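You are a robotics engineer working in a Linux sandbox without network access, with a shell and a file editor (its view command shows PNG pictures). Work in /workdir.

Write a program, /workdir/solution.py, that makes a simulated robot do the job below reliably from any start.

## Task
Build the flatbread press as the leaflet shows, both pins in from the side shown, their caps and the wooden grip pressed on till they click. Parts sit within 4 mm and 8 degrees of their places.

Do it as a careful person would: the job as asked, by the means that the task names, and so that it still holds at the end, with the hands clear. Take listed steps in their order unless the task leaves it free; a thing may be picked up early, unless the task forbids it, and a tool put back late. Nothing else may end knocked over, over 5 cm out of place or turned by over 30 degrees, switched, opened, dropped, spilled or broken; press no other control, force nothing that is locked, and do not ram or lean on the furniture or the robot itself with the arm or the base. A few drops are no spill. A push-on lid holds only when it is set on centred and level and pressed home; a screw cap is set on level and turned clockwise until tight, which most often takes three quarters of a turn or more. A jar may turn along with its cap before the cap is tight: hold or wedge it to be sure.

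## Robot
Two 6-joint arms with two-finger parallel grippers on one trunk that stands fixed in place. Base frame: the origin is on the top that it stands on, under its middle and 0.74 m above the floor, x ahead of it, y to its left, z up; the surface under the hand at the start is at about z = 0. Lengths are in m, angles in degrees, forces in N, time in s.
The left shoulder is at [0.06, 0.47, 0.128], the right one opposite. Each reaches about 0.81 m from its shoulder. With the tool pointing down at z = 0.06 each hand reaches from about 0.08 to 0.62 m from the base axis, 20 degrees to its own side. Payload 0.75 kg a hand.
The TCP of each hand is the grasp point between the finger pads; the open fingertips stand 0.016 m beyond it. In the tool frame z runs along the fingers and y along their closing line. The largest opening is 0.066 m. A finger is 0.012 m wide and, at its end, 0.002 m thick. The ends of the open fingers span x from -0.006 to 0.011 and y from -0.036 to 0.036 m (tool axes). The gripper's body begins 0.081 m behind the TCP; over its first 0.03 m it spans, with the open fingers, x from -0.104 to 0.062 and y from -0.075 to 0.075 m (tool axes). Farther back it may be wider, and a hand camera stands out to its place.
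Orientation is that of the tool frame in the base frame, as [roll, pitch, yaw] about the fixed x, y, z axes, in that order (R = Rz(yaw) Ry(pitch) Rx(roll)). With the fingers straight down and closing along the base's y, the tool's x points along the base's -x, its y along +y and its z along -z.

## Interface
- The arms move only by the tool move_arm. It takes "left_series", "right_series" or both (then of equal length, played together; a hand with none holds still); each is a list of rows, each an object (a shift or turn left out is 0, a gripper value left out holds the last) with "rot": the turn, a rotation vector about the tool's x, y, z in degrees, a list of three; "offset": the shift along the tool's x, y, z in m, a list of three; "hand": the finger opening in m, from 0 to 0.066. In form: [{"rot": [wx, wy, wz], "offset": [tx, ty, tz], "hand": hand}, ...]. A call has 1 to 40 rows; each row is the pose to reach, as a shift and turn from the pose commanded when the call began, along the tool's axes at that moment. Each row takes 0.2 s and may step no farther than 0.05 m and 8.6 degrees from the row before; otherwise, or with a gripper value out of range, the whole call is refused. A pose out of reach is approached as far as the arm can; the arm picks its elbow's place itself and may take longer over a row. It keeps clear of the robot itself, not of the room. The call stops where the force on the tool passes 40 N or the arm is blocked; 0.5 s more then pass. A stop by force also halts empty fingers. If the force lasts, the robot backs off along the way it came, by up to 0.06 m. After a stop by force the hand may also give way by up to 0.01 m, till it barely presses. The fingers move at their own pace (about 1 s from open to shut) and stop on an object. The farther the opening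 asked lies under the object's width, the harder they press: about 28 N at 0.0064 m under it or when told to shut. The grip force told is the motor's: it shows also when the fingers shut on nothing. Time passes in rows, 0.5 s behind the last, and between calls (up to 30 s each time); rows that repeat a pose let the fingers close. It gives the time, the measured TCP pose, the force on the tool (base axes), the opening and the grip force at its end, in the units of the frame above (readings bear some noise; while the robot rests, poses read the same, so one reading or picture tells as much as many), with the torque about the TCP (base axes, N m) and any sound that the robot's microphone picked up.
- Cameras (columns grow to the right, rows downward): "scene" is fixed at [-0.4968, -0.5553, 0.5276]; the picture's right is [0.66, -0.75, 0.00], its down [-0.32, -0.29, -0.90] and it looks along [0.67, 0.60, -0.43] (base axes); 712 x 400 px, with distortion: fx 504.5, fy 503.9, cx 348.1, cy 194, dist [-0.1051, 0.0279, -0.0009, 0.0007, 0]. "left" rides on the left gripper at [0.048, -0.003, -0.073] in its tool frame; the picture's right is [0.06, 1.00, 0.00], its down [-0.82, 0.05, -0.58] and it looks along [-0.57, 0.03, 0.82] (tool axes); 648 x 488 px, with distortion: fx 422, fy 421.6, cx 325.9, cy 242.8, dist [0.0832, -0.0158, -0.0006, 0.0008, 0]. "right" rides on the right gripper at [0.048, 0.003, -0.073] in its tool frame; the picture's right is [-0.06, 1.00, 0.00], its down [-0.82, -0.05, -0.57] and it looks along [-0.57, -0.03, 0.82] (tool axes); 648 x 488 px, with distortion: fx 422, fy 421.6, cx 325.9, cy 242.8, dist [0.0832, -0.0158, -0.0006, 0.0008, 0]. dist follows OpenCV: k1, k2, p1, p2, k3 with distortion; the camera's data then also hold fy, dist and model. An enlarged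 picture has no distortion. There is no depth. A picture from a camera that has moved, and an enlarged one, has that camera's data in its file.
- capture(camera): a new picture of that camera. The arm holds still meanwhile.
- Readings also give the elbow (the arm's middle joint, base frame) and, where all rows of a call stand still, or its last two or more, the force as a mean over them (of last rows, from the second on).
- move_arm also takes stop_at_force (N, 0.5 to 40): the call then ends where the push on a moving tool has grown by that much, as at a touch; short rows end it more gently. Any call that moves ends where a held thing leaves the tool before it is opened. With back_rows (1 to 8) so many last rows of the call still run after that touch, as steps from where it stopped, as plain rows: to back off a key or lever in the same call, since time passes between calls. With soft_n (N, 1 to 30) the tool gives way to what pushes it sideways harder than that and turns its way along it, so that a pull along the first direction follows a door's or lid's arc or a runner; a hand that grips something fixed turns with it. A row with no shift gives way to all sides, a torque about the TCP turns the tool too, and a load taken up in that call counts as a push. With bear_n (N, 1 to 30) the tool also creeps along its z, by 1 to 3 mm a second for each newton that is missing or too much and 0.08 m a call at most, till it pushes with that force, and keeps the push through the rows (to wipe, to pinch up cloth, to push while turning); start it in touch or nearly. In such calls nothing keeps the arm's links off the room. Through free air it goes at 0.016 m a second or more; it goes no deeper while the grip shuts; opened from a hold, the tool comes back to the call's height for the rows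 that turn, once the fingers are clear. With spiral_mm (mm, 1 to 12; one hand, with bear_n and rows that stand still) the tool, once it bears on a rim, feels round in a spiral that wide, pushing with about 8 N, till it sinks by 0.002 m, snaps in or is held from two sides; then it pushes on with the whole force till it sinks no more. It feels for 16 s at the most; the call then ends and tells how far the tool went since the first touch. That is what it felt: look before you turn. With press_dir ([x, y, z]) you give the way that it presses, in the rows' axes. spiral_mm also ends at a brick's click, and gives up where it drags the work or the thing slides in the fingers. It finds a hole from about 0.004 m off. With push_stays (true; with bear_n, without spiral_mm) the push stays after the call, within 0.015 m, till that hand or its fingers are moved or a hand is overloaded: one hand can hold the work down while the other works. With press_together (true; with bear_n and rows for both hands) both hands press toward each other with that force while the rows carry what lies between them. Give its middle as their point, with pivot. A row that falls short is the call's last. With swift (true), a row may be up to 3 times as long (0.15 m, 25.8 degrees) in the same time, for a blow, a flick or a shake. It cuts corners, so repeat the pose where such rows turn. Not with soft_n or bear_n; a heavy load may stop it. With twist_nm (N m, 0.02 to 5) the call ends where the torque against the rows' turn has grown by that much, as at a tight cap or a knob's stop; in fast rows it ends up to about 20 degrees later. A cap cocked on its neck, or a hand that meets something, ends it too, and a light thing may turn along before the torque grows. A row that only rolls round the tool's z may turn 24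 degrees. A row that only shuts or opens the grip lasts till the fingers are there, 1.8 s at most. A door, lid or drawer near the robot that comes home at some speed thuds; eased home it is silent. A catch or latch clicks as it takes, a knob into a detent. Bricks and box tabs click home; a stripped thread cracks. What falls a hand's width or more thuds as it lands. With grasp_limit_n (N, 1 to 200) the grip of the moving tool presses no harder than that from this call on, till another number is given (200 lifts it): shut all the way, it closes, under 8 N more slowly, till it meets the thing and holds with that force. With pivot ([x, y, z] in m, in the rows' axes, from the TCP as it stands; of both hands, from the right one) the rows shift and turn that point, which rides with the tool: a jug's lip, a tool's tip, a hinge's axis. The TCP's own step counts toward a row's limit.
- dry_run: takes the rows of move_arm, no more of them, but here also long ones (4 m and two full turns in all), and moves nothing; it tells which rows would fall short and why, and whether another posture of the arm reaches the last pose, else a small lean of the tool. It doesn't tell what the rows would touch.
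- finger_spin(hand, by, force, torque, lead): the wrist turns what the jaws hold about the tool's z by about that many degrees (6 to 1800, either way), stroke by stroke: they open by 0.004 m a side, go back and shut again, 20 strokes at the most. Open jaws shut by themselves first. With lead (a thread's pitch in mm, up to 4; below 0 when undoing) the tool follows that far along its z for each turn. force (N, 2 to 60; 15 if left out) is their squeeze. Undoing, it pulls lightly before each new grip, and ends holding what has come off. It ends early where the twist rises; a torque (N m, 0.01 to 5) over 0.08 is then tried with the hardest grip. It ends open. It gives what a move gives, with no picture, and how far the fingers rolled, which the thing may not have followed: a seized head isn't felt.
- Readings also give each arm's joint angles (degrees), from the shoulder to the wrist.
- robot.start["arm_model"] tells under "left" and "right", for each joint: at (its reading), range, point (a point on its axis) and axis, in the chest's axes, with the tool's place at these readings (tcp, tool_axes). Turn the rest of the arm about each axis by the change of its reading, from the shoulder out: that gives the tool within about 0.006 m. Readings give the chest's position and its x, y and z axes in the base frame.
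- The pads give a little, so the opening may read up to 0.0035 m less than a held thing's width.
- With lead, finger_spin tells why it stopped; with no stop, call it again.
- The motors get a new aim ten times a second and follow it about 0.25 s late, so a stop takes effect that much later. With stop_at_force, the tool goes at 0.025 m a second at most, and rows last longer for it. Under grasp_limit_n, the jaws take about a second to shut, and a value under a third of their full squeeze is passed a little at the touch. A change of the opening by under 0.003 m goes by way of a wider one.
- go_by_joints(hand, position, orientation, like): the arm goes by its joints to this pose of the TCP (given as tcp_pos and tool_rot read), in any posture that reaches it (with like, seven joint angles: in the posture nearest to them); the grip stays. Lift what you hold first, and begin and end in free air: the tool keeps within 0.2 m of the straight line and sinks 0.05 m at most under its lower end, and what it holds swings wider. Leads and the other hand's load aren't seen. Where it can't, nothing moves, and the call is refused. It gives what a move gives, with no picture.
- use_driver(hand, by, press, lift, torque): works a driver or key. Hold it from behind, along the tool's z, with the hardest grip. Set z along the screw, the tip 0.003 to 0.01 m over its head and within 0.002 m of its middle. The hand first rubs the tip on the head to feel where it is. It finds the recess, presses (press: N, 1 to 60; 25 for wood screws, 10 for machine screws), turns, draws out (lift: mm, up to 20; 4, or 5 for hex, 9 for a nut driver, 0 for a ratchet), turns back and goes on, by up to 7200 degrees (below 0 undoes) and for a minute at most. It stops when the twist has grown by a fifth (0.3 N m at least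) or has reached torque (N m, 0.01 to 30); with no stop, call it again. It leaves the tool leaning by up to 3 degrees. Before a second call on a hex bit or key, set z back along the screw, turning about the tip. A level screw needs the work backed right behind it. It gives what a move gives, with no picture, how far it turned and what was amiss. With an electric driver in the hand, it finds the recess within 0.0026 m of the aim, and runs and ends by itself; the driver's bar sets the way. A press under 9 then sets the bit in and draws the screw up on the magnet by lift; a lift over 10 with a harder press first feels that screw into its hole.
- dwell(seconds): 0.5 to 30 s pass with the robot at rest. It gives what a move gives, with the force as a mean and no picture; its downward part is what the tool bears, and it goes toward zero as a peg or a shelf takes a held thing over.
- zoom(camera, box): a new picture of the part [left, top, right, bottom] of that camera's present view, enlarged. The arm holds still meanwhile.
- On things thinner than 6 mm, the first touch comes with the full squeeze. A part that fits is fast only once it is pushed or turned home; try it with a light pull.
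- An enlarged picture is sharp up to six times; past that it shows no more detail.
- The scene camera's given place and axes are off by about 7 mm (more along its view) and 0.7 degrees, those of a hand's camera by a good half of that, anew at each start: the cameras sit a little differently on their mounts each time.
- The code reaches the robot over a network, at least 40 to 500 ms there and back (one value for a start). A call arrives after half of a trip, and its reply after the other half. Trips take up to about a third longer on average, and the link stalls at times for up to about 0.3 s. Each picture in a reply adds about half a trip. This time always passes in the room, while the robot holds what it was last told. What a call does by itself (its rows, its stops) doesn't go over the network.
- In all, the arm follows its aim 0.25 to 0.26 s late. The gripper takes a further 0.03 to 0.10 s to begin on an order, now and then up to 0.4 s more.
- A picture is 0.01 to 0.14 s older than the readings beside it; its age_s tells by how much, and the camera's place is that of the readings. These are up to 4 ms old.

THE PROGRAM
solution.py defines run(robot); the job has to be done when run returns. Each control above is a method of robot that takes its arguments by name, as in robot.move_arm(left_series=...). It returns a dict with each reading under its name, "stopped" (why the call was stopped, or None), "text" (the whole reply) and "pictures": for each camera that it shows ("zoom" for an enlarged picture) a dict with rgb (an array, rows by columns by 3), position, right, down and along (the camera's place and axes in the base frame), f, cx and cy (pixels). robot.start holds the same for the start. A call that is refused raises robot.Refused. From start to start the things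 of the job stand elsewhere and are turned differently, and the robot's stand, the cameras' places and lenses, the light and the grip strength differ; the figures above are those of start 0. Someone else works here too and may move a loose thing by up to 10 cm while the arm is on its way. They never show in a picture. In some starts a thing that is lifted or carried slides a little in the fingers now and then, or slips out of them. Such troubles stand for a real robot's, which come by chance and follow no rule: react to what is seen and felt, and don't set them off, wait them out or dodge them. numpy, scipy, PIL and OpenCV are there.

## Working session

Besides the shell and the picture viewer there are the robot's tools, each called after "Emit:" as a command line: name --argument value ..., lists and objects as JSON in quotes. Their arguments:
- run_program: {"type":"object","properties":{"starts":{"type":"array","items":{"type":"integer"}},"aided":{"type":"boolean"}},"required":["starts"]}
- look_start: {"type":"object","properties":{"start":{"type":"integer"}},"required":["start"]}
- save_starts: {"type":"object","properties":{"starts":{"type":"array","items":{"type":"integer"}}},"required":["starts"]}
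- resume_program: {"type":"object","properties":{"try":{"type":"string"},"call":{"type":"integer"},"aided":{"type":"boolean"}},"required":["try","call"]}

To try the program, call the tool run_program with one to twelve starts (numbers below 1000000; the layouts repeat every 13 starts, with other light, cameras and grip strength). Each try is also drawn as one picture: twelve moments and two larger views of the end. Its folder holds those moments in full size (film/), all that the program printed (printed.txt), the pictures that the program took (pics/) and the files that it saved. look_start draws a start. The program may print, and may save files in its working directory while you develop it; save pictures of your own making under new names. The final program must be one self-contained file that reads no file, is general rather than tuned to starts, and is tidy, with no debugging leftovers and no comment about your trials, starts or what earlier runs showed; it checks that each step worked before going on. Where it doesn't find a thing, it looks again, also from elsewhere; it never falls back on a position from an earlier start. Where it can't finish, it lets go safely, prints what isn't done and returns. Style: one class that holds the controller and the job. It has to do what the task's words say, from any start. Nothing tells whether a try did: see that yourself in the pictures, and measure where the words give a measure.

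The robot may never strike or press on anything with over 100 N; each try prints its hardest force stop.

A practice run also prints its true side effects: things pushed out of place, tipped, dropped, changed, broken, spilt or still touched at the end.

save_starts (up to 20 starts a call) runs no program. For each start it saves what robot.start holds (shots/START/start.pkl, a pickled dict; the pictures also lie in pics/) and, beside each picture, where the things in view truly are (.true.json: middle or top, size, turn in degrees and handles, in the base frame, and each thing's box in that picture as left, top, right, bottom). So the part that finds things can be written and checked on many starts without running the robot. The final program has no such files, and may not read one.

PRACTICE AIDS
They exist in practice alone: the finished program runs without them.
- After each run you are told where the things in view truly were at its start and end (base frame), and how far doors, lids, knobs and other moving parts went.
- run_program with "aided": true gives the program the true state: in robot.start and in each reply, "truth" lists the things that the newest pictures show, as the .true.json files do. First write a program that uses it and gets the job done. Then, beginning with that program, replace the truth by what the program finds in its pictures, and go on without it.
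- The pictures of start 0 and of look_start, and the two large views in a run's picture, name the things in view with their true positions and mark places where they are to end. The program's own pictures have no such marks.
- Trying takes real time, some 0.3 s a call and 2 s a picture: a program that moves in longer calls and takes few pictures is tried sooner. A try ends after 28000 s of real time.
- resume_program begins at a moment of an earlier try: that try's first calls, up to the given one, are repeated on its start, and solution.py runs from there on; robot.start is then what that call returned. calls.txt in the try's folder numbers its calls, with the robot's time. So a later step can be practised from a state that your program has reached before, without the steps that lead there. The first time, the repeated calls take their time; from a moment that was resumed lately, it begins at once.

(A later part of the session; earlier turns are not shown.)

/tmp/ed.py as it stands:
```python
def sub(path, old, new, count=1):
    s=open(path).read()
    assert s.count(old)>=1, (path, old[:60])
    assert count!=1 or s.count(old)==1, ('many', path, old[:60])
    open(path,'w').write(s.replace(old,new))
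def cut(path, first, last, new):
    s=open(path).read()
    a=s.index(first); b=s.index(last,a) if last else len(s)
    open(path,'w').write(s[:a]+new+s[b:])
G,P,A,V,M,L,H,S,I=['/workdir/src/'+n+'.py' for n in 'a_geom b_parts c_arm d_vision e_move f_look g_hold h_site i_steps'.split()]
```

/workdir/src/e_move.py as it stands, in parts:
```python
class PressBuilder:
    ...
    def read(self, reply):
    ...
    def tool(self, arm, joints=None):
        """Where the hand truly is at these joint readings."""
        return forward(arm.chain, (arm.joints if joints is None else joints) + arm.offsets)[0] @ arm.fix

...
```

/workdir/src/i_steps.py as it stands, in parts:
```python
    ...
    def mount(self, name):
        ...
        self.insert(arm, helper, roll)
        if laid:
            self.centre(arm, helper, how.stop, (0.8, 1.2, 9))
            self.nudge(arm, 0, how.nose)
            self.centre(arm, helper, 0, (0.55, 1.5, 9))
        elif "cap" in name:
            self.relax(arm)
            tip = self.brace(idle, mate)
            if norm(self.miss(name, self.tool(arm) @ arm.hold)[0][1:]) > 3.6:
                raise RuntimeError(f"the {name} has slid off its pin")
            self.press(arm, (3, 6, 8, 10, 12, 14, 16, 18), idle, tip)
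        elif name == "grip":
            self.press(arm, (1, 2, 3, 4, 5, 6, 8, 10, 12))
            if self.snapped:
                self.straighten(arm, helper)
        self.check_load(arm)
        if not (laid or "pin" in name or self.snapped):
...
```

```bash
cd /workdir; cat src/g_hold.py; cat dev/make.py
```

```text
    def watch(self, arm, focus, span, helper=None, subjects=()):
        """Fits the press and what the hands hold to close pictures of a point; all places then hold for this arm as it reads.

        Mounted parts named as subjects are sought each on its own. Gives each part's counts of matched and of all edge points.
        """
        eyes = [arm] + ([helper] if helper else [])
        views = [self.shoot(eye, apply(inv(eye.bias), focus), span) for eye in eyes]
        press = ["base"] + self.mounted
        poses = {name: self.places[name] for name in press}
        ties = [("base", None, level(self.places["base"]), spread((10, 10, 0.5), (0.3, 0.3, 4)))]
        ties += [(name, *MATES[name], handling(name).play) for name in self.mounted]
        bodies, groups = [(name, kind(name).form, None) for name in press], [press] + [[name] for name in subjects]
        for hand in self.arms:
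            poses[hand.hand] = hand.bias @ self.tool(hand)
            ties.append((hand.hand, None, self.tool(hand), spread(3, 0.5)))
            bodies.append((hand.hand, finger_shape(round(hand.width)), 1.5 * MM))
            if hand.load and hand in eyes:
                poses[hand.load] = poses[hand.hand] @ hand.hold
                ties.append((hand.load, hand.hand, hand.hold, spread((2, 0.7, 2), (1, 4, 1.5))))
                bodies.append((hand.load, kind(hand.load).form, None))
                groups.append([hand.load])
        for view in views:
            view.bodies = bodies
        fit = self.fit_scene(poses, views, ties, groups)
        frame = self.tool(arm) @ inv(fit.poses[arm.hand])
        for name in press:
            self.places[name] = frame @ fit.poses[name]
        for hand in eyes:
            hand.bias = frame @ fit.poses[hand.hand] @ inv(self.tool(hand))
            if hand.load:
                hand.hold = inv(fit.poses[hand.hand]) @ fit.poses[hand.load]
        return {name: sum(fit.counts[view.rig, name] for view in views) for name in press}

    def fit_scene(self, poses, views, ties, groups):
        """Fits all poses; where a group of bodies matches a view badly, it slides and shakes that group and tries again."""
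        def matches(fit):
            counts = np.array([sum(fit.counts[view.rig, name] for name in names) for view, names in pairs])
            return (counts[:, 0] + 5) / (counts[:, 1] + 6)

        pairs, best = list(product(views, groups)), fit_poses(poses, views, ties, (4, 2.5, 1.3, 0.7))
        for attempt in range(12):
            if matches(best).min() > 0.83 - 0.022 * attempt:
                break
            view, names = pairs[matches(best).argmin()]
            start = dict(best.poses if attempt % 2 else poses)
            pivot = start[names[0]] @ (EYE if names[0] == "base" else pose(apply(grasps_of(names[0])[0], PAD[:3, 3])))
            shake = spread((3, 3, 2), (0, 0, 2.5)) if names[0] == "base" else spread((3, 0, 3), (0, 7, 0))
            moved = pivot @ from_twist(self.random.normal(0, shake) * (attempt > 1)) @ inv(pivot)
            moved = pose(best_shift(view, {**start, **{name: moved @ start[name] for name in names}}, names, 14)) @ moved
            if names[0] == "base":
                carried = [view.rig] + [name for name, parent, _, _ in ties if parent == view.rig]
                start.update({name: inv(moved) @ start[name] for name in carried})
            else:
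                start[names[0]] = moved @ start[names[0]]
            best = max(best, fit_poses(start, views, ties, (4, 2.5, 2, 1.3, 0.7)), key=lambda fit: matches(fit).sum())
        for (view, names), share in zip(pairs, matches(best)):
            glinting = view is not views[0] and names[0] != "base"    # from afar, steel may take on the table's colour
            if share < (0.35 if glinting else 0.57) and names[0] not in self.mounted:
                raise RuntimeError(f"the {names[0]} isn't seen where it should be")
        return best

    # ------------------------------------------------------------ holding

    def access(self, arm, name, grasps, place):
        """How freely the empty hand gets at a part with each grasp: in mm of room, or half degrees of the joints."""
        joints, free = self.solve(arm, np.concatenate([place @ grasps, place @ grasps @ BACK]))
        skip = (name, "base", *self.mounted) if name in ("base", *self.mounted) else (name,)
        room = self.clearance(Bag(**{**vars(arm), "load": None}), joints, kind(name).width + SPARE, 6, skip, [])
        return np.minimum(2 * free, room).reshape(2, -1).min(0)

    def leeway(self, arm, hand):
        """How many mm the robot would let the hand go on from a pose toward the arm's own foot."""
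        toward = unit((arm.chain.points[0] - hand[:3, 3]) * (1, 1, 0))
        joints = self.solve(arm, [hand @ BACK] + [pose(toward * far * MM) @ hand for far in range(0, 26, 2)])[0]
        return 2 * self.rehearse(arm, wide_way(arm.aim, joints[0]), joints[1:]) - 2

    def bedded(self, name):
        """A part's place without the arm's errors of measure: in its groove, or exactly on what it lies on."""
        place = self.places[name]
        grooves = [T for T in self.places["rest"] @ np.array(GROOVES) if "pin" in name and max(apart(T, place)) < 9]
        return min(grooves or [level(place) @ rest for rest in kind(name).rests], key=lambda T: sum(apart(T, place)))

    def best_grasp(self, arm, name, grasps, limits):
        """Of grasps and the margins that they leave later on, the one that suits the arm best, with its spin and its margin."""
        spins, best = handling(name).spins, Bag(worth=-np.inf, margin=0)
        options = np.array([turn("x", spin) @ chosen for chosen in grasps for spin in spins])
        margins = np.minimum(self.access(arm, name, options, self.bedded(name)), np.repeat(np.minimum(limits, 22), len(spins)))
        costs = np.add.outer(np.linspace(0, 6, len(grasps)), np.minimum(np.abs(spins), 25) / 5).ravel()
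        for k in np.argsort(costs - margins):
            if margins[k] > 4 and margins[k] - costs[k] > best.worth:
                margin = min(margins[k], 1.3 * self.leeway(arm, self.places[name] @ options[k]))
                if margin > 4 and margin - costs[k] > best.worth:
                    best = Bag(worth=margin - costs[k], margin=margin, grasp=options[k], spin=turn("x", spins[k % len(spins)]))
        return best

    def take(self, arm, name, chosen, thin=False):
        """Closes the fingers on a part that stands or lies still; tells whether it was there and is held.

        Where it is thin, pictures show its distance badly: the table gives its height, and the fingers feel their way down.
        """
        part, pads, steps = kind(name), apply(chosen, PAD[:3, 3]), np.arange(9, 1, -1.5) if thin else [3]
        self.reach(arm, self.places[name] @ chosen @ BACK, OPEN if part.size > 80 else part.width + SPARE)
        self.settle(arm, self.places[name] @ chosen @ BACK, 3)
        view = self.shoot(arm, apply(self.places[name], pads), min(part.size + 30, 130))
        find = self.hunt(view, name, self.places[name], (-6, -3, 0, 3, 6), 9, least=0.1, about=pads)
        if not find or find.match < part.match - 0.1 * thin:
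            return False
        if thin:
            ray = apply(find.place, pads) - find.eye
            find.place = pose(ray * max(0, apply(self.bedded(name), pads)[2] - find.eye[2] - ray[2]) / ray[2]) @ find.place
        self.places[name], hand, arm.opening = find.place, find.place @ chosen, part.width + SPARE
        self.settle(arm, hand @ shift(z=-26), 1.5)
        free = self.glide(arm, hand @ shift(z=-steps[0]), 6, rest=2) and not held_back(arm)
        for short in steps[1:]:
            free = free and self.inch(arm, np.zeros(3), apply(hand, (0, 0, -short * MM))) and not held_back(arm)
        if free:
            self.settle(arm, hand, 0.8, tries=4)
        else:
            self.relax(arm)
        if apart(self.tool(arm), hand)[0] < steps[0] + 2:
            hold = inv(self.tool(arm)) @ find.place
            self.set_fingers(arm, 0)
            if -SQUEEZE < arm.width - part.width < 2.5:
                arm.load, arm.hold = name, shift(y=-apply(hold, pads)[1] / MM) @ hold
                return True
            self.set_fingers(arm, part.width + SPARE)
        self.glide(arm, self.tool(arm) @ BACK)
        return False

    def relax(self, *arms):
        """Brings the aims back to where the joints are, so that the hands neither push nor creep."""
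        self.send([(arm, arm.joints[None]) for arm in arms], 6, rest=1)

    def release(self, arm):
        """Opens the fingers, and draws the hand back."""
        self.places[arm.load] = self.tool(arm) @ arm.hold
        self.set_fingers(arm, arm.width + SPARE + 1)
        arm.load = None
        self.glide(arm, self.tool(arm) @ BACK)

    def free_spots(self, name, near):
        """Places on the bare table where a part would lie well apart from all else, the nearest first."""
        spots = np.array([on_table(x, y, yaw) for x in np.arange(0.06, 0.36, 0.03) for y in np.arange(-0.33, 0.34, 0.03)
                          for yaw in range(0, 360, 30)]) @ kind(name).rests[0]
        skins = apply(spots, kind(name).form.skin)
        spots = spots[np.minimum(self.distances(0.012)(skins), self.inland(skins)).min(1) > 30]
        distance, angle = apart(near, spots)
        return list(spots[np.argsort(distance + angle / 3)])

    def put_down(self, arm, serves=None):
        """Lays the load on the first spot that serves; by default where it was picked up, or where it is easily taken to its seat."""
        name, home = arm.load, [self.homes[arm.load]] if arm.load in self.homes else []
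        seated = self.ways(name, self.places["base"][None], grasps_of(name))[0].max(1)
        suited = grasps_of(name)[seated >= min(18, seated.max() - 3)]

        def handy(spot):
            margins = self.access(arm, name, suited, spot)
            return margins.max() > 18 and self.leeway(arm, spot @ suited[margins.argmax()]) > 14

        self.rise(arm, 25, 10)
        for spot in home + self.free_spots(name, self.tool(arm) @ arm.hold):
            goal, easy = spot @ inv(arm.hold), home and spot is home[0]
            if (self.access(arm, name, inv(arm.hold)[None], spot)[0] > (2 if easy else 10)
                    and (serves(spot) if serves else easy or handy(spot)) and self.leeway(arm, goal) > 3):
                self.reach(arm, shift(z=45) @ goal)
                for height in (12, 4, 1):
                    self.settle(arm, shift(z=height) @ goal, 1.2, arm.hold[:3, 3], 5)
                self.check_load(arm)
                self.release(arm)
                self.strayed[name] = apply(spot, np.array(kind(name).middle) * MM) * (1, 1, 0)
                return
        raise RuntimeError(f"there is no room to lay the {name} down")

    def rolling(self, place, need=11):
        """A way (arm, grasp, course) to roll the lever at a place past its edge, by its round peg; or None."""
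        options = []
        for arm, sense, grasp in product(self.arms, (1, -1), fan((PEG_END - 12, 0, 4), (180, 0), [0])):
            chosen = turn("x", -17 * sense) @ grasp
            course = np.array([turn("y", -2 * s) @ turn("x", 62 * sense * s) for s in np.linspace(0, 1, 7)])
            options.append((self.access(arm, "lever", course @ chosen, place).min(), arm, chosen, course))
        for margin, arm, chosen, course in sorted(options, key=lambda option: -option[0]):
            if margin > need and all(self.leeway(arm, place @ step @ chosen) > need + 4 for step in course[[0, -1]]):
                return arm, chosen, course
        return None

    def roll_over(self, arm, chosen, course):
        """Turns a lever that lies on its side back, while its other end stays on the table."""
        self.park(self.other(arm))
        if self.take(arm, "lever", chosen, True):
            self.follow(arm, self.trace(arm, self.places["lever"] @ course[1:] @ inv(arm.hold)), 5, rest=2)
            self.release(arm)
            self.places["lever"] = level(self.places["lever"]) @ kind("lever").rests[0]
        self.park(arm)

    def lean(self, arm, joints, push, point=PAD[:3, 3]):
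        """How far the aim must lead the soft joints for a point of the hand to push with a force (N, base axes)."""
        force = self.tool(arm, joints)[:3, :3].T @ push
        return jacobian(arm.chain, joints).T @ np.r_[force, np.cross(point, force)] / STIFFNESS

    def haul(self, arm, end, turned, driven):
        """Turns or drives the base, which the hand holds by a fork."""
        start = level(self.tool(arm) @ arm.hold)
        poses = np.array([start @ stroke(end, turned * s, driven * s) @ inv(arm.hold) for s in np.linspace(0, 1, 13)])
        path = self.trace(arm, poses[1:])
        if len(path):
            pushes = unit(np.diff(apply(poses, PAD[None, :3, 3])[:, 0], axis=0)) * (4 if turned else 14)
            self.send([(arm, path + [self.lean(arm, joints, push) for joints, push in zip(path, pushes)])], 6, rest=2)
            self.relax(arm)
"""Assembles solution.py from src/ and reports names that are defined but never used."""
import glob,ast,collections,sys
text=''.join(open(f).read() for f in sorted(glob.glob('/workdir/src/*.py')))+'\n\ndef run(robot):\n    PressBuilder(robot).build()\n'
open(sys.argv[1] if len(sys.argv)>1 else '/workdir/solution.py','w').write(text)
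tree=ast.parse(text); used=collections.Counter(); defined=set()
for n in ast.walk(tree):
    if isinstance(n,ast.Name) and isinstance(n.ctx,ast.Load): used[n.id]+=1
    if isinstance(n,ast.Attribute) and isinstance(n.ctx,ast.Load): used[n.attr]+=1
    if isinstance(n,ast.FunctionDef): defined.add(n.name)
    if isinstance(n,ast.Name) and isinstance(n.ctx,ast.Store): defined.add(n.id)
    if isinstance(n,ast.Attribute) and isinstance(n.ctx,ast.Store): defined.add(n.attr)
    if isinstance(n,ast.alias): defined.add(n.asname or n.name)
    if isinstance(n,ast.arg): defined.add(n.arg)
    if isinstance(n,ast.Call) and getattr(n.func,'id','')=='Bag': defined|={k.arg for k in n.keywords if k.arg}
print('unused:',sorted(d for d in defined if not used[d]))
import builtins
print('undefined:',sorted({n.id for n in ast.walk(tree) if isinstance(n,ast.Name)}-defined-set(dir(builtins))-{'PressBuilder'}))
for f in ast.walk(tree):
    if isinstance(f,ast.FunctionDef):
        st={n.id for n in ast.walk(f) if isinstance(n,ast.Name) and isinstance(n.ctx,ast.Store)}|{a.arg for a in f.args.args}
        ld={n.id for n in ast.walk(f) if isinstance(n,ast.Name) and isinstance(n.ctx,ast.Load)}
        if st-ld-{'_','self'}: print('  unused in',f.name,st-ld-{'_','self'})
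print(len(text.split('\n')),'lines; longest',max(map(len,text.split('\n'))))
```

```bash
cd /workdir; python3 - <<'E'
exec(open('/tmp/ed.py').read())
sub(I,"self.tool(arm) @ arm.hold)[0][1:]) > 3.6:","self.tool(arm) @ arm.hold)[0][1:]) > 3.6 + 0.4 * self.mishaps:")
E
python3 dev/make.py; diff <(cat old/src_052/*.py) <(cat src/*.py)
```

```text
unused: ['_', '__init__', 'run']
undefined: ['trouble']
1984 lines; longest 143
272c272
<     """The trunk with its mast, and the feet of the arms."""
---
>     """The trunk with its mast and head, and the feet of the arms."""
276c276
<                  *feet, spacing=50)
---
>                  rod((-125, 0, 570), (-160, 0, 760), 80), *feet, spacing=50)
965a966,968
>         for height, outward in product((50, 110), (25, 45)):
>             first, last = raised(arm.joints, height), raised(goal, height)
>             yield [first, first - np.eye(6)[0] * outward * DEG, last - np.eye(6)[0] * outward * DEG, last, goal]
1196c1199,1200
<         things = [(self.stand, EYE)] + [(kind(other).form, T) for other, T in self.places.items() if other not in apart_from]
---
>         things = [(self.stand, EYE, 0)] + [(kind(other).form, T, 25 if other == "leaflet" else 3)
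>                                            for other, T in self.places.items() if other not in apart_from]
1201c1205,1206
<                     and not any(hidden(form, apply(inv(T), find.eye), apply(inv(T), top))[0] for form, T in things)):
---
>                     and not any(hidden(form, apply(inv(T), find.eye), apply(inv(T), top), margin * MM)[0]
>                                 for form, T, margin in things)):
1350,1351c1355,1357
<         for (_, names), share in zip(pairs, matches(best)):
<             if share < 0.57 and names[0] not in self.mounted:
---
>         for (view, names), share in zip(pairs, matches(best)):
>             glinting = view is not views[0] and names[0] != "base"    # from afar, steel may take on the table's colour
>             if share < (0.35 if glinting else 0.57) and names[0] not in self.mounted:
1447a1454,1458
> 
>         def handy(spot):
>             margins = self.access(arm, name, suited, spot)
>             return margins.max() > 18 and self.leeway(arm, spot @ suited[margins.argmax()]) > 14
> 
1452,1453c1463
<                     and (serves(spot) if serves else easy or self.access(arm, name, suited, spot).max() > 18)
<                     and self.leeway(arm, goal) > 3):
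---
>                     and (serves(spot) if serves else easy or handy(spot)) and self.leeway(arm, goal) > 3):
1529c1539
<                 ends.append(np.minimum(backed[:, None], 1.5 * between_hands).max(2))
---
>                 ends.append(np.minimum(backed[:, None], 2 * between_hands - 10).max(2))
1702c1712
<         headings = yaw_of(places[0] @ inv(arm.hold)) + np.array((90, 60, 40, -90, -60, -40))
---
>         headings = yaw_of(places[0] @ inv(arm.hold)) + np.array((90, 60, 40, -90, -60, -40)) + 15 * ((self.mishaps + 1) % 3 - 1)
1778c1788
<         joints, free = self.solve(arm, np.array([hand(k, back) for back in (0, short + 25) for k in range(len(BRACES))]))
---
>         joints, free = self.solve(arm, np.array([hand(k, back) for back in (0, short + 20) for k in range(len(BRACES))]))
1781c1791
<         if room[k] < 5:
---
>         if room[k] < 5 - self.mishaps:
1867c1877
<             if norm(self.miss(name, self.tool(arm) @ arm.hold)[0][1:]) > 3.6:
---
>             if norm(self.miss(name, self.tool(arm) @ arm.hold)[0][1:]) > 3.6 + 0.4 * self.mishaps:
```

Emit:
run_program --starts '[84,85,86,87,88,89,90,91,92,93,94,95]'

```text
start 84: the program ran to its end; ended at 966 s after 766 calls; force stops 0; side effects: none; picture: runs/055_start84/film.png
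truly, at the start (base frame, m): press base middle [0.23, 0.091, 0.033], turned 151.0 degrees; press plate middle [0.064, -0.204, 0.013], turned 163.0 degrees; press lever middle [0.15, 0.253, 0.008], turned 91.0 degrees; hinge pin middle [0.242, 0.376, 0.016], turned 180.0 degrees; hinge pin middle [0.178, 0.376, 0.016], turned 180.0 degrees; wooden grip middle [0.011, 0.333, 0.012], turned 108.0 degrees; pin cap middle [0.267, -0.141, 0.01], turned -180.0 degrees; pin cap middle [0.269, -0.227, 0.01], turned 172.0 degrees
truly, at the end (base frame, m): press base middle [0.234, 0.051, 0.033], turned 138.0 degrees; press plate middle [0.224, 0.04, 0.033], turned 139.0 degrees; press lever middle [0.224, 0.04, 0.054], turned 138.0 degrees; hinge pin middle [0.169, -0.02, 0.033], turned 50.0 degrees; hinge pin middle [0.298, 0.124, 0.053], turned 48.0 degrees; wooden grip middle [0.137, -0.058, 0.054], turned 138.0 degrees; pin cap middle [0.322, 0.102, 0.053], turned -132.0 degrees; pin cap middle [0.194, -0.042, 0.033], turned -130.0 degrees
Trouble: the plate's hole isn't in line with the fork's.
The press is built.

start 85: the program ran to its end; ended at 993 s after 679 calls; force stops 0; side effects: none; picture: runs/055_start85/film.png
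truly, at the start (base frame, m): press base middle [0.177, 0.082, 0.033], turned 15.0 degrees; press plate middle [0.287, 0.343, 0.013], turned 83.0 degrees; press lever middle [0.217, -0.078, 0.008], turned -91.0 degrees; hinge pin middle [0.058, -0.276, 0.016], turned 0.0 degrees; hinge pin middle [0.122, -0.276, 0.016], turned 0.0 degrees; wooden grip middle [0.247, -0.199, 0.012], turned -78.0 degrees; pin cap middle [0.011, 0.156, 0.01], turned 22.0 degrees; pin cap middle [-0.023, 0.221, 0.01], turned -5.0 degrees; leaflet middle [0.485, -0.077, 0.133], turned -85.0 degrees
truly, at the end (base frame, m): press base middle [0.207, 0.088, 0.033], turned -171.0 degrees; press plate middle [0.209, 0.073, 0.033], turned -170.0 degrees; press lever middle [0.209, 0.073, 0.054], turned -170.0 degrees; hinge pin middle [0.189, 0.184, 0.053], turned -80.0 degrees; hinge pin middle [0.221, -0.007, 0.033], turned -81.0 degrees; wooden grip middle [0.231, -0.056, 0.054], turned -170.0 degrees; pin cap middle [0.222, 0.189, 0.053], turned -80.0 degrees; pin cap middle [0.254, -0.002, 0.033], turned -81.0 degrees; leaflet middle [0.485, -0.077, 0.133], turned -85.0 degrees
Trouble: the right arm finds no clear way.
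The press is built.

start 86: the program ran to its end; ended at 902 s after 632 calls; force stops 0; side effects: none; picture: runs/055_start86/film.png
truly, at the start (base frame, m): press base middle [0.2, -0.006, 0.033], turned 110.0 degrees; press plate middle [0.055, -0.269, 0.013], turned -47.0 degrees; press lever middle [0.127, 0.234, 0.008], turned 85.0 degrees; hinge pin middle [0.242, 0.326, 0.016], turned 180.0 degrees; hinge pin middle [0.178, 0.326, 0.016], turned 180.0 degrees; wooden grip middle [0.038, 0.32, 0.012], turned 117.0 degrees; pin cap middle [0.209, -0.199, 0.01], turned 158.0 degrees; pin cap middle [0.278, -0.253, 0.01], turned -155.0 degrees
truly, at the end (base frame, m): press base middle [0.215, 0.061, 0.033], turned 55.0 degrees; press plate middle [0.202, 0.07, 0.033], turned 56.0 degrees; press lever middle [0.203, 0.069, 0.054], turned 56.0 degrees; hinge pin middle [0.136, 0.117, 0.033], turned 144.0 degrees; hinge pin middle [0.296, 0.008, 0.053], turned 145.0 degrees; wooden grip middle [0.094, 0.143, 0.054], turned 56.0 degrees; pin cap middle [0.117, 0.091, 0.033], turned -36.0 degrees; pin cap middle [0.277, -0.019, 0.053], turned 145.0 degrees
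The press is built.

start 87: the program ran to its end; ended at 1037 s after 657 calls; force stops 0; side effects: none; picture: runs/055_start87/film.png
truly, at the start (base frame, m): press base middle [0.23, 0.102, 0.033], turned -34.0 degrees; press plate middle [0.301, 0.384, 0.013], turned -18.0 degrees; press lever middle [0.197, -0.138, 0.008], turned -109.0 degrees; hinge pin middle [0.058, -0.276, 0.016], turned 0.0 degrees; hinge pin middle [0.122, -0.276, 0.016], turned 0.0 degrees; wooden grip middle [0.258, -0.294, 0.012], turned -71.0 degrees; pin cap middle [0.009, 0.213, 0.01], turned -13.0 degrees; pin cap middle [-0.011, 0.263, 0.01], turned 14.0 degrees; leaflet middle [0.513, 0.013, 0.133], turned -88.0 degrees
truly, at the end (base frame, m): press base middle [0.268, 0.049, 0.033], turned -138.0 degrees; press plate middle [0.278, 0.037, 0.033], turned -137.0 degrees; press lever middle [0.279, 0.038, 0.054], turned -137.0 degrees; hinge pin middle [0.202, 0.12, 0.053], turned -48.0 degrees; hinge pin middle [0.332, -0.023, 0.033], turned -48.0 degrees; wooden grip middle [0.368, -0.058, 0.054], turned -137.0 degrees; pin cap middle [0.356, -0.001, 0.033], turned -48.0 degrees; pin cap middle [0.226, 0.142, 0.053], turned -48.0 degrees; leaflet middle [0.513, 0.013, 0.133], turned -88.0 degrees
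The press is built.

start 88: the program ran to its end; ended at 1096 s after 776 calls; force stops 0; side effects: none; picture: runs/055_start88/film.png
truly, at the start (base frame, m): press base middle [0.197, -0.038, 0.033], turned 95.0 degrees; press plate middle [0.087, -0.297, 0.013], turned -107.0 degrees; press lever middle [0.159, 0.137, 0.008], turned 103.0 degrees; hinge pin middle [0.242, 0.276, 0.016], turned 180.0 degrees; hinge pin middle [0.178, 0.276, 0.016], turned 180.0 degrees; wooden grip middle [-0.03, 0.139, 0.012], turned 61.0 degrees; pin cap middle [0.243, -0.198, 0.01], turned -172.0 degrees; pin cap middle [0.298, -0.186, 0.01], turned -140.0 degrees
truly, at the end (base frame, m): press base middle [0.244, -0.024, 0.033], turned 13.0 degrees; press plate middle [0.24, -0.009, 0.033], turned 14.0 degrees; press lever middle [0.24, -0.01, 0.054], turned 13.0 degrees; hinge pin middle [0.223, 0.07, 0.033], turned 103.0 degrees; hinge pin middle [0.267, -0.118, 0.053], turned 103.0 degrees; wooden grip middle [0.211, 0.118, 0.054], turned 13.0 degrees; pin cap middle [0.191, 0.063, 0.033], turned 103.0 degrees; pin cap middle [0.235, -0.126, 0.053], turned 103.0 degrees
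Trouble: the plate slipped out of the fingers.
Trouble: the low cap has slid off its pin.
Trouble: the high pin slipped out of the fingers.
The press is built.

start 89: the program ran to its end; ended at 923 s after 640 calls; force stops 0; side effects: none; picture: runs/055_start89/film.png
truly, at the start (base frame, m): press base middle [0.191, 0.037, 0.033], turned 0.0 degrees; press plate middle [0.04, -0.286, 0.013], turned -41.0 degrees; press lever middle [0.051, 0.212, 0.008], turned 97.0 degrees; hinge pin middle [0.192, 0.326, 0.016], turned 180.0 degrees; hinge pin middle [0.128, 0.326, 0.016], turned 180.0 degrees; wooden grip middle [-0.039, 0.307, 0.012], turned 110.0 degrees; pin cap middle [0.195, -0.11, 0.01], turned 148.0 degrees; pin cap middle [0.254, -0.201, 0.01], turned -164.0 degrees
truly, at the end (base frame, m): press base middle [0.198, 0.074, 0.033], turned 9.0 degrees; press plate middle [0.196, 0.089, 0.033], turned 9.0 degrees; press lever middle [0.196, 0.088, 0.054], turned 9.0 degrees; hinge pin middle [0.184, 0.17, 0.033], turned 99.0 degrees; hinge pin middle [0.216, -0.022, 0.053], turned 99.0 degrees; wooden grip middle [0.176, 0.218, 0.054], turned 9.0 degrees; pin cap middle [0.151, 0.164, 0.033], turned -81.0 degrees; pin cap middle [0.183, -0.027, 0.053], turned 99.0 degrees
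The press is built.

start 90: the program ran to its end; ended at 869 s after 661 calls; force stops 0; side effects: none; picture: runs/055_start90/film.png
truly, at the start (base frame, m): press base middle [0.15, -0.006, 0.033], turned -5.0 degrees; press plate middle [0.067, -0.26, 0.013], turned -80.0 degrees; press lever middle [0.056, 0.235, 0.008], turned 91.0 degrees; hinge pin middle [0.192, 0.326, 0.016], turned 180.0 degrees; hinge pin middle [0.128, 0.326, 0.016], turned 180.0 degrees; wooden grip middle [0.064, 0.182, 0.012], turned 76.0 degrees; pin cap middle [0.272, -0.097, 0.01], turned 159.0 degrees; pin cap middle [0.249, -0.188, 0.01], turned 152.0 degrees
truly, at the end (base frame, m): press base middle [0.182, 0.019, 0.033], turned -3.0 degrees; press plate middle [0.183, 0.034, 0.033], turned -2.0 degrees; press lever middle [0.183, 0.034, 0.054], turned -3.0 degrees; hinge pin middle [0.188, 0.115, 0.033], turned 88.0 degrees; hinge pin middle [0.179, -0.078, 0.053], turned 87.0 degrees; wooden grip middle [0.189, 0.165, 0.054], turned -3.0 degrees; pin cap middle [0.146, -0.076, 0.053], turned 87.0 degrees; pin cap middle [0.155, 0.116, 0.033], turned 88.0 degrees
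The press is built.

start 91: the program ran to its end; ended at 1085 s after 685 calls; force stops 0; side effects: none; picture: runs/055_start91/film.png
truly, at the start (base frame, m): press base middle [0.223, 0.034, 0.033], turned 139.0 degrees; press plate middle [0.203, 0.317, 0.013], turned -88.0 degrees; press lever middle [0.18, -0.164, 0.008], turned -98.0 degrees; hinge pin middle [0.058, -0.276, 0.016], turned 0.0 degrees; hinge pin middle [0.122, -0.276, 0.016], turned 0.0 degrees; wooden grip middle [0.184, -0.272, 0.012], turned -84.0 degrees; pin cap middle [0.009, 0.094, 0.01], turned -24.0 degrees; pin cap middle [0.053, 0.206, 0.01], turned 17.0 degrees; leaflet middle [0.501, 0.005, 0.133], turned -91.0 degrees
truly, at the end (base frame, m): press base middle [0.246, 0.038, 0.033], turned 166.0 degrees; press plate middle [0.243, 0.023, 0.033], turned 167.0 degrees; press lever middle [0.242, 0.024, 0.054], turned 166.0 degrees; hinge pin middle [0.267, 0.133, 0.053], turned -104.0 degrees; hinge pin middle [0.221, -0.055, 0.033], turned 76.0 degrees; wooden grip middle [0.211, -0.103, 0.054], turned 166.0 degrees; pin cap middle [0.253, -0.062, 0.033], turned 76.0 degrees; pin cap middle [0.299, 0.125, 0.053], turned -104.0 degrees; leaflet middle [0.501, 0.005, 0.133], turned -91.0 degrees
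Trouble: the right arm finds no clear way.
The press is built.

start 92: the program ran to its end; ended at 744 s after 556 calls; force stops 0; side effects: none; picture: runs/055_start92/film.png
truly, at the start (base frame, m): press base middle [0.238, 0.03, 0.033], turned -27.0 degrees; press plate middle [0.129, -0.239, 0.013], turned -28.0 degrees; press lever middle [0.135, 0.212, 0.008], turned 91.0 degrees; hinge pin middle [0.292, 0.326, 0.016], turned 180.0 degrees; hinge pin middle [0.228, 0.326, 0.016], turned 180.0 degrees; wooden grip middle [0.086, 0.299, 0.012], turned 76.0 degrees; pin cap middle [0.313, -0.191, 0.01], turned 180.0 degrees; pin cap middle [0.327, -0.256, 0.01], turned 167.0 degrees
truly, at the end (base frame, m): press base middle [0.237, 0.03, 0.033], turned -27.0 degrees; press plate middle [0.245, 0.044, 0.033], turned -27.0 degrees; press lever middle [0.244, 0.043, 0.054], turned -27.0 degrees; hinge pin middle [0.282, 0.116, 0.033], turned 62.0 degrees; hinge pin middle [0.195, -0.057, 0.053], turned 63.0 degrees; wooden grip middle [0.305, 0.16, 0.054], turned -27.0 degrees; pin cap middle [0.166, -0.042, 0.053], turned 63.0 degrees; pin cap middle [0.253, 0.131, 0.033], turned -118.0 degrees
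The press is built.

start 93: the program ran to its end; ended at 926 s after 670 calls; force stops 0; side effects: none; picture: runs/055_start93/film.png
truly, at the start (base frame, m): press base middle [0.194, -0.005, 0.033], turned 87.0 degrees; press plate middle [0.123, -0.289, 0.013], turned -104.0 degrees; press lever middle [0.127, 0.145, 0.008], turned 97.0 degrees; hinge pin middle [0.242, 0.326, 0.016], turned 180.0 degrees; hinge pin middle [0.178, 0.326, 0.016], turned 180.0 degrees; wooden grip middle [-0.041, 0.261, 0.012], turned 124.0 degrees; pin cap middle [0.262, -0.176, 0.01], turned -166.0 degrees; pin cap middle [0.324, -0.174, 0.01], turned -159.0 degrees
truly, at the end (base frame, m): press base middle [0.261, 0.008, 0.033], turned 32.0 degrees; press plate middle [0.252, 0.021, 0.033], turned 32.0 degrees; press lever middle [0.253, 0.02, 0.054], turned 32.0 degrees; hinge pin middle [0.211, 0.091, 0.033], turned 122.0 degrees; hinge pin middle [0.313, -0.074, 0.053], turned 122.0 degrees; wooden grip middle [0.184, 0.131, 0.054], turned 32.0 degrees; pin cap middle [0.285, -0.091, 0.053], turned 122.0 degrees; pin cap middle [0.183, 0.073, 0.033], turned 122.0 degrees
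The press is built.

start 94: the program ran to its end; ended at 812 s after 575 calls; force stops 0; side effects: none; picture: runs/055_start94/film.png
truly, at the start (base frame, m): press base middle [0.191, -0.023, 0.033], turned -96.0 degrees; press plate middle [0.26, 0.329, 0.013], turned -103.0 degrees; press lever middle [0.124, -0.165, 0.008], turned -100.0 degrees; hinge pin middle [0.058, -0.276, 0.016], turned 0.0 degrees; hinge pin middle [0.122, -0.276, 0.016], turned 0.0 degrees; wooden grip middle [0.341, -0.208, 0.012], turned -97.0 degrees; pin cap middle [0.03, 0.128, 0.01], turned -42.0 degrees; pin cap middle [0.147, 0.188, 0.01], turned -20.0 degrees
truly, at the end (base frame, m): press base middle [0.192, -0.023, 0.033], turned -95.0 degrees; press plate middle [0.207, -0.024, 0.033], turned -95.0 degrees; press lever middle [0.206, -0.024, 0.054], turned -95.0 degrees; hinge pin middle [0.095, -0.015, 0.053], turned -5.0 degrees; hinge pin middle [0.287, -0.033, 0.033], turned -5.0 degrees; wooden grip middle [0.337, -0.036, 0.054], turned -95.0 degrees; pin cap middle [0.098, 0.018, 0.053], turned -5.0 degrees; pin cap middle [0.29, 0.0, 0.033], turned -5.0 degrees; leaflet middle [0.512, 0.0, 0.133], turned -93.0 degrees
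Trouble: the low pin slipped out of the fingers.
The press is built.

start 95: the program ran to its end; ended at 890 s after 691 calls; force stops 0; side effects: none; picture: runs/055_start95/film.png
truly, at the start (base frame, m): press base middle [0.178, 0.072, 0.033], turned -12.0 degrees; press plate middle [0.244, 0.347, 0.013], turned -9.0 degrees; press lever middle [0.094, -0.119, 0.008], turned -99.0 degrees; hinge pin middle [0.058, -0.276, 0.016], turned 0.0 degrees; hinge pin middle [0.122, -0.276, 0.016], turned 0.0 degrees; wooden grip middle [0.252, -0.253, 0.012], turned -82.0 degrees; pin cap middle [0.015, 0.218, 0.01], turned -23.0 degrees; pin cap middle [0.049, 0.307, 0.01], turned -19.0 degrees; leaflet middle [0.433, -0.088, 0.133], turned -98.0 degrees
truly, at the end (base frame, m): press base middle [0.213, 0.085, 0.033], turned -160.0 degrees; press plate middle [0.219, 0.07, 0.033], turned -161.0 degrees; press lever middle [0.219, 0.071, 0.054], turned -160.0 degrees; hinge pin middle [0.179, 0.175, 0.053], turned -70.0 degrees; hinge pin middle [0.245, -0.006, 0.033], turned -70.0 degrees; wooden grip middle [0.263, -0.052, 0.054], turned -160.0 degrees; pin cap middle [0.276, 0.005, 0.033], turned 110.0 degrees; pin cap middle [0.21, 0.187, 0.053], turned -70.0 degrees; leaflet middle [0.433, -0.088, 0.133], turned -98.0 degrees
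The press is built.
```

```bash
cd /workdir; cp solution.py old/solution_055.py; rm -rf old/src_055; cp -r src old/src_055; cat dev/measure.py; python3 dev/measure.py <<'E'
84: base [0.234,0.051,0.033] 138; plate [0.224,0.04,0.033] 139; lever [0.224,0.04,0.054] 138; pin [0.169,-0.02,0.033] 50; pin [0.298,0.124,0.053] 48; grip [0.137,-0.058,0.054] 138; cap [0.322,0.102,0.053] -132; cap [0.194,-0.042,0.033] -130
85: base [0.207,0.088,0.033] -171; plate [0.209,0.073,0.033] -170; lever [0.209,0.073,0.054] -170; pin [0.189,0.184,0.053] -80; pin [0.221,-0.007,0.033] -81; grip [0.231,-0.056,0.054] -170; cap [0.222,0.189,0.053] -80; cap [0.254,-0.002,0.033] -81
86: base [0.215,0.061,0.033] 55; plate [0.202,0.07,0.033] 56; lever [0.203,0.069,0.054] 56; pin [0.136,0.117,0.033] 144; pin [0.296,0.008,0.053] 145; grip [0.094,0.143,0.054] 56; cap [0.117,0.091,0.033] -36; cap [0.277,-0.019,0.053] 145
87: base [0.268,0.049,0.033] -138; plate [0.278,0.037,0.033] -137; lever [0.279,0.038,0.054] -137; pin [0.202,0.12,0.053] -48; pin [0.332,-0.023,0.033] -48; grip [0.368,-0.058,0.054] -137; cap [0.356,-0.001,0.033] -48; cap [0.226,0.142,0.053] -48
88: base [0.244,-0.024,0.033] 13; plate [0.24,-0.009,0.033] 14; lever [0.24,-0.01,0.054] 13; pin [0.223,0.07,0.033] 103; pin [0.267,-0.118,0.053] 103; grip [0.211,0.118,0.054] 13; cap [0.191,0.063,0.033] 103; cap [0.235,-0.126,0.053] 103
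89: base [0.198,0.074,0.033] 9; plate [0.196,0.089,0.033] 9; lever [0.196,0.088,0.054] 9; pin [0.184,0.17,0.033] 99; pin [0.216,-0.022,0.053] 99; grip [0.176,0.218,0.054] 9; cap [0.151,0.164,0.033] -81; cap [0.183,-0.027,0.053] 99
90: base [0.182,0.019,0.033] -3; plate [0.183,0.034,0.033] -2; lever [0.183,0.034,0.054] -3; pin [0.188,0.115,0.033] 88; pin [0.179,-0.078,0.053] 87; grip [0.189,0.165,0.054] -3; cap [0.146,-0.076,0.053] 87; cap [0.155,0.116,0.033] 88
91: base [0.246,0.038,0.033] 166; plate [0.243,0.023,0.033] 167; lever [0.242,0.024,0.054] 166; pin [0.267,0.133,0.053] -104; pin [0.221,-0.055,0.033] 76; grip [0.211,-0.103,0.054] 166; cap [0.253,-0.062,0.033] 76; cap [0.299,0.125,0.053] -104
92: base [0.237,0.03,0.033] -27; plate [0.245,0.044,0.033] -27; lever [0.244,0.043,0.054] -27; pin [0.282,0.116,0.033] 62; pin [0.195,-0.057,0.053] 63; grip [0.305,0.16,0.054] -27; cap [0.166,-0.042,0.053] 63; cap [0.253,0.131,0.033] -118
93: base [0.261,0.008,0.033] 32; plate [0.252,0.021,0.033] 32; lever [0.253,0.02,0.054] 32; pin [0.211,0.091,0.033] 122; pin [0.313,-0.074,0.053] 122; grip [0.184,0.131,0.054] 32; cap [0.285,-0.091,0.053] 122; cap [0.183,0.073,0.033] 122
94: base [0.192,-0.023,0.033] -95; plate [0.207,-0.024,0.033] -95; lever [0.206,-0.024,0.054] -95; pin [0.095,-0.015,0.053] -5; pin [0.287,-0.033,0.033] -5; grip [0.337,-0.036,0.054] -95; cap [0.098,0.018,0.053] -5; cap [0.29,0.0,0.033] -5
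95: base [0.213,0.085,0.033] -160; plate [0.219,0.07,0.033] -161; lever [0.219,0.071,0.054] -160; pin [0.179,0.175,0.053] -70; pin [0.245,-0.006,0.033] -70; grip [0.263,-0.052,0.054] -160; cap [0.276,0.005,0.033] 110; cap [0.21,0.187,0.053] -70
E
ls runs/055_start88 runs/055_start88/film
```

```text
"""Reads lines 'start: base x y yaw; plate x y z yaw; ...' and prints each part's offset from its seat (mm, deg)."""
import sys,re,numpy as np
SEAT={'plate':[(15.4,0,33)],'lever':[(15.6,0,54.1)],'pin':[(96.8,-0.9,34.7),(-96.8,-0.9,54.1)],'cap':[(96.8,33.6,34.7),(-96.8,33.6,54.1)],'grip':[(146.6,0,54.1)]}
for line in sys.stdin:
    if not line.strip(): continue
    tag,rest=line.split(':',1); items=[(m[0],np.array([float(v) for v in m[1].split(',')])*1000,float(m[2])) for m in re.findall(r'(base|plate|lever|pin|cap|grip) \[([^\]]*)\] (-?\d+)',rest)]
    _,c,yaw=items[0]; a=np.radians(yaw+90); R=np.array([[np.cos(a),-np.sin(a),0],[np.sin(a),np.cos(a),0],[0,0,1]]); out=[]; worst=0; wa=0
    for n,p,y in items[1:]:
        l=R.T@(p-c*(1,1,0)); e=min((l-np.array(s) for s in SEAT[n]),key=np.linalg.norm); d=(y-yaw-(90 if n in('pin','cap') else 0)+90)%180-90
        out.append('%s(%.0f,%.0f,%.0f)'%(n,*e)); worst=max(worst,np.linalg.norm(e)); wa=max(wa,abs(d))
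    print(tag,len(items),'worst %.1f mm %.0f deg '%(worst,wa),' '.join(out))
84 8 worst 2.6 mm 2 deg  plate(-1,-0,0) lever(-1,-0,-0) pin(-1,0,-2) pin(-0,-0,-1) grip(-1,1,-0) cap(0,-2,-1) cap(-1,-1,-2)
85 8 worst 3.2 mm 1 deg  plate(-0,-0,0) lever(-0,-0,-0) pin(-1,-2,-1) pin(-1,-0,-2) grip(-1,1,-0) cap(-1,-3,-1) cap(-1,-1,-2)
86 8 worst 3.8 mm 1 deg  plate(0,0,0) lever(-1,0,-0) pin(0,0,-2) pin(0,-2,-1) grip(-0,2,-0) cap(1,-2,-2) cap(0,-4,-1)
87 8 worst 2.8 mm 1 deg  plate(0,-1,0) lever(-0,1,-0) pin(-0,-1,-1) pin(-0,0,-2) grip(-0,3,-0) cap(-1,-2,-2) cap(-0,-3,-1)
88 8 worst 2.3 mm 1 deg  plate(0,1,0) lever(-1,1,-0) pin(-0,0,-2) pin(0,-0,-1) grip(-1,0,-0) cap(-0,-2,-2) cap(-1,-2,-1)
89 8 worst 3.2 mm 0 deg  plate(-0,-0,0) lever(-1,-0,-0) pin(0,-0,-2) pin(-1,-2,-1) grip(-1,-1,-0) cap(-1,-1,-2) cap(-1,-3,-1)
90 8 worst 2.8 mm 1 deg  plate(-0,-0,0) lever(-1,-0,-0) pin(-1,-0,-2) pin(-0,-1,-1) grip(-0,1,-0) cap(0,-3,-1) cap(-1,-2,-2)
91 8 worst 3.4 mm 1 deg  plate(-0,1,0) lever(-1,-0,-0) pin(-0,-2,-1) pin(-1,-1,-2) grip(-1,0,-0) cap(-1,-3,-2) cap(-0,-3,-1)
92 8 worst 3.2 mm 1 deg  plate(1,-1,0) lever(-1,-0,-0) pin(0,-0,-2) pin(0,-1,-1) grip(0,-2,-0) cap(0,-3,-1) cap(0,-2,-2)
93 8 worst 2.6 mm 0 deg  plate(0,1,0) lever(-1,0,-0) pin(0,-1,-2) pin(-0,0,-1) grip(-1,0,-0) cap(0,-1,-1) cap(-0,-2,-2)
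94 8 worst 3.0 mm 0 deg  plate(-0,0,0) lever(-2,0,-0) pin(-1,0,-1) pin(-1,-1,-2) grip(-1,-0,-0) cap(-0,-1,-1) cap(-1,-2,-2)
95 8 worst 2.4 mm 1 deg  plate(1,1,0) lever(-0,1,-0) pin(1,-0,-1) pin(-0,-0,-2) grip(-1,0,-0) cap(-0,-2,-2) cap(-0,-2,-1)
runs/055_start88:
calls.txt
film
film.png
pics
printed.txt
solution.py

runs/055_start88/film:
00_0s.png
01_41s.png
02_68s.png
03_107s.png
04_197s.png
05_277s.png
06_344s.png
07_480s.png
08_659s.png
09_859s.png
10_952s.png
11_1096s.png
```

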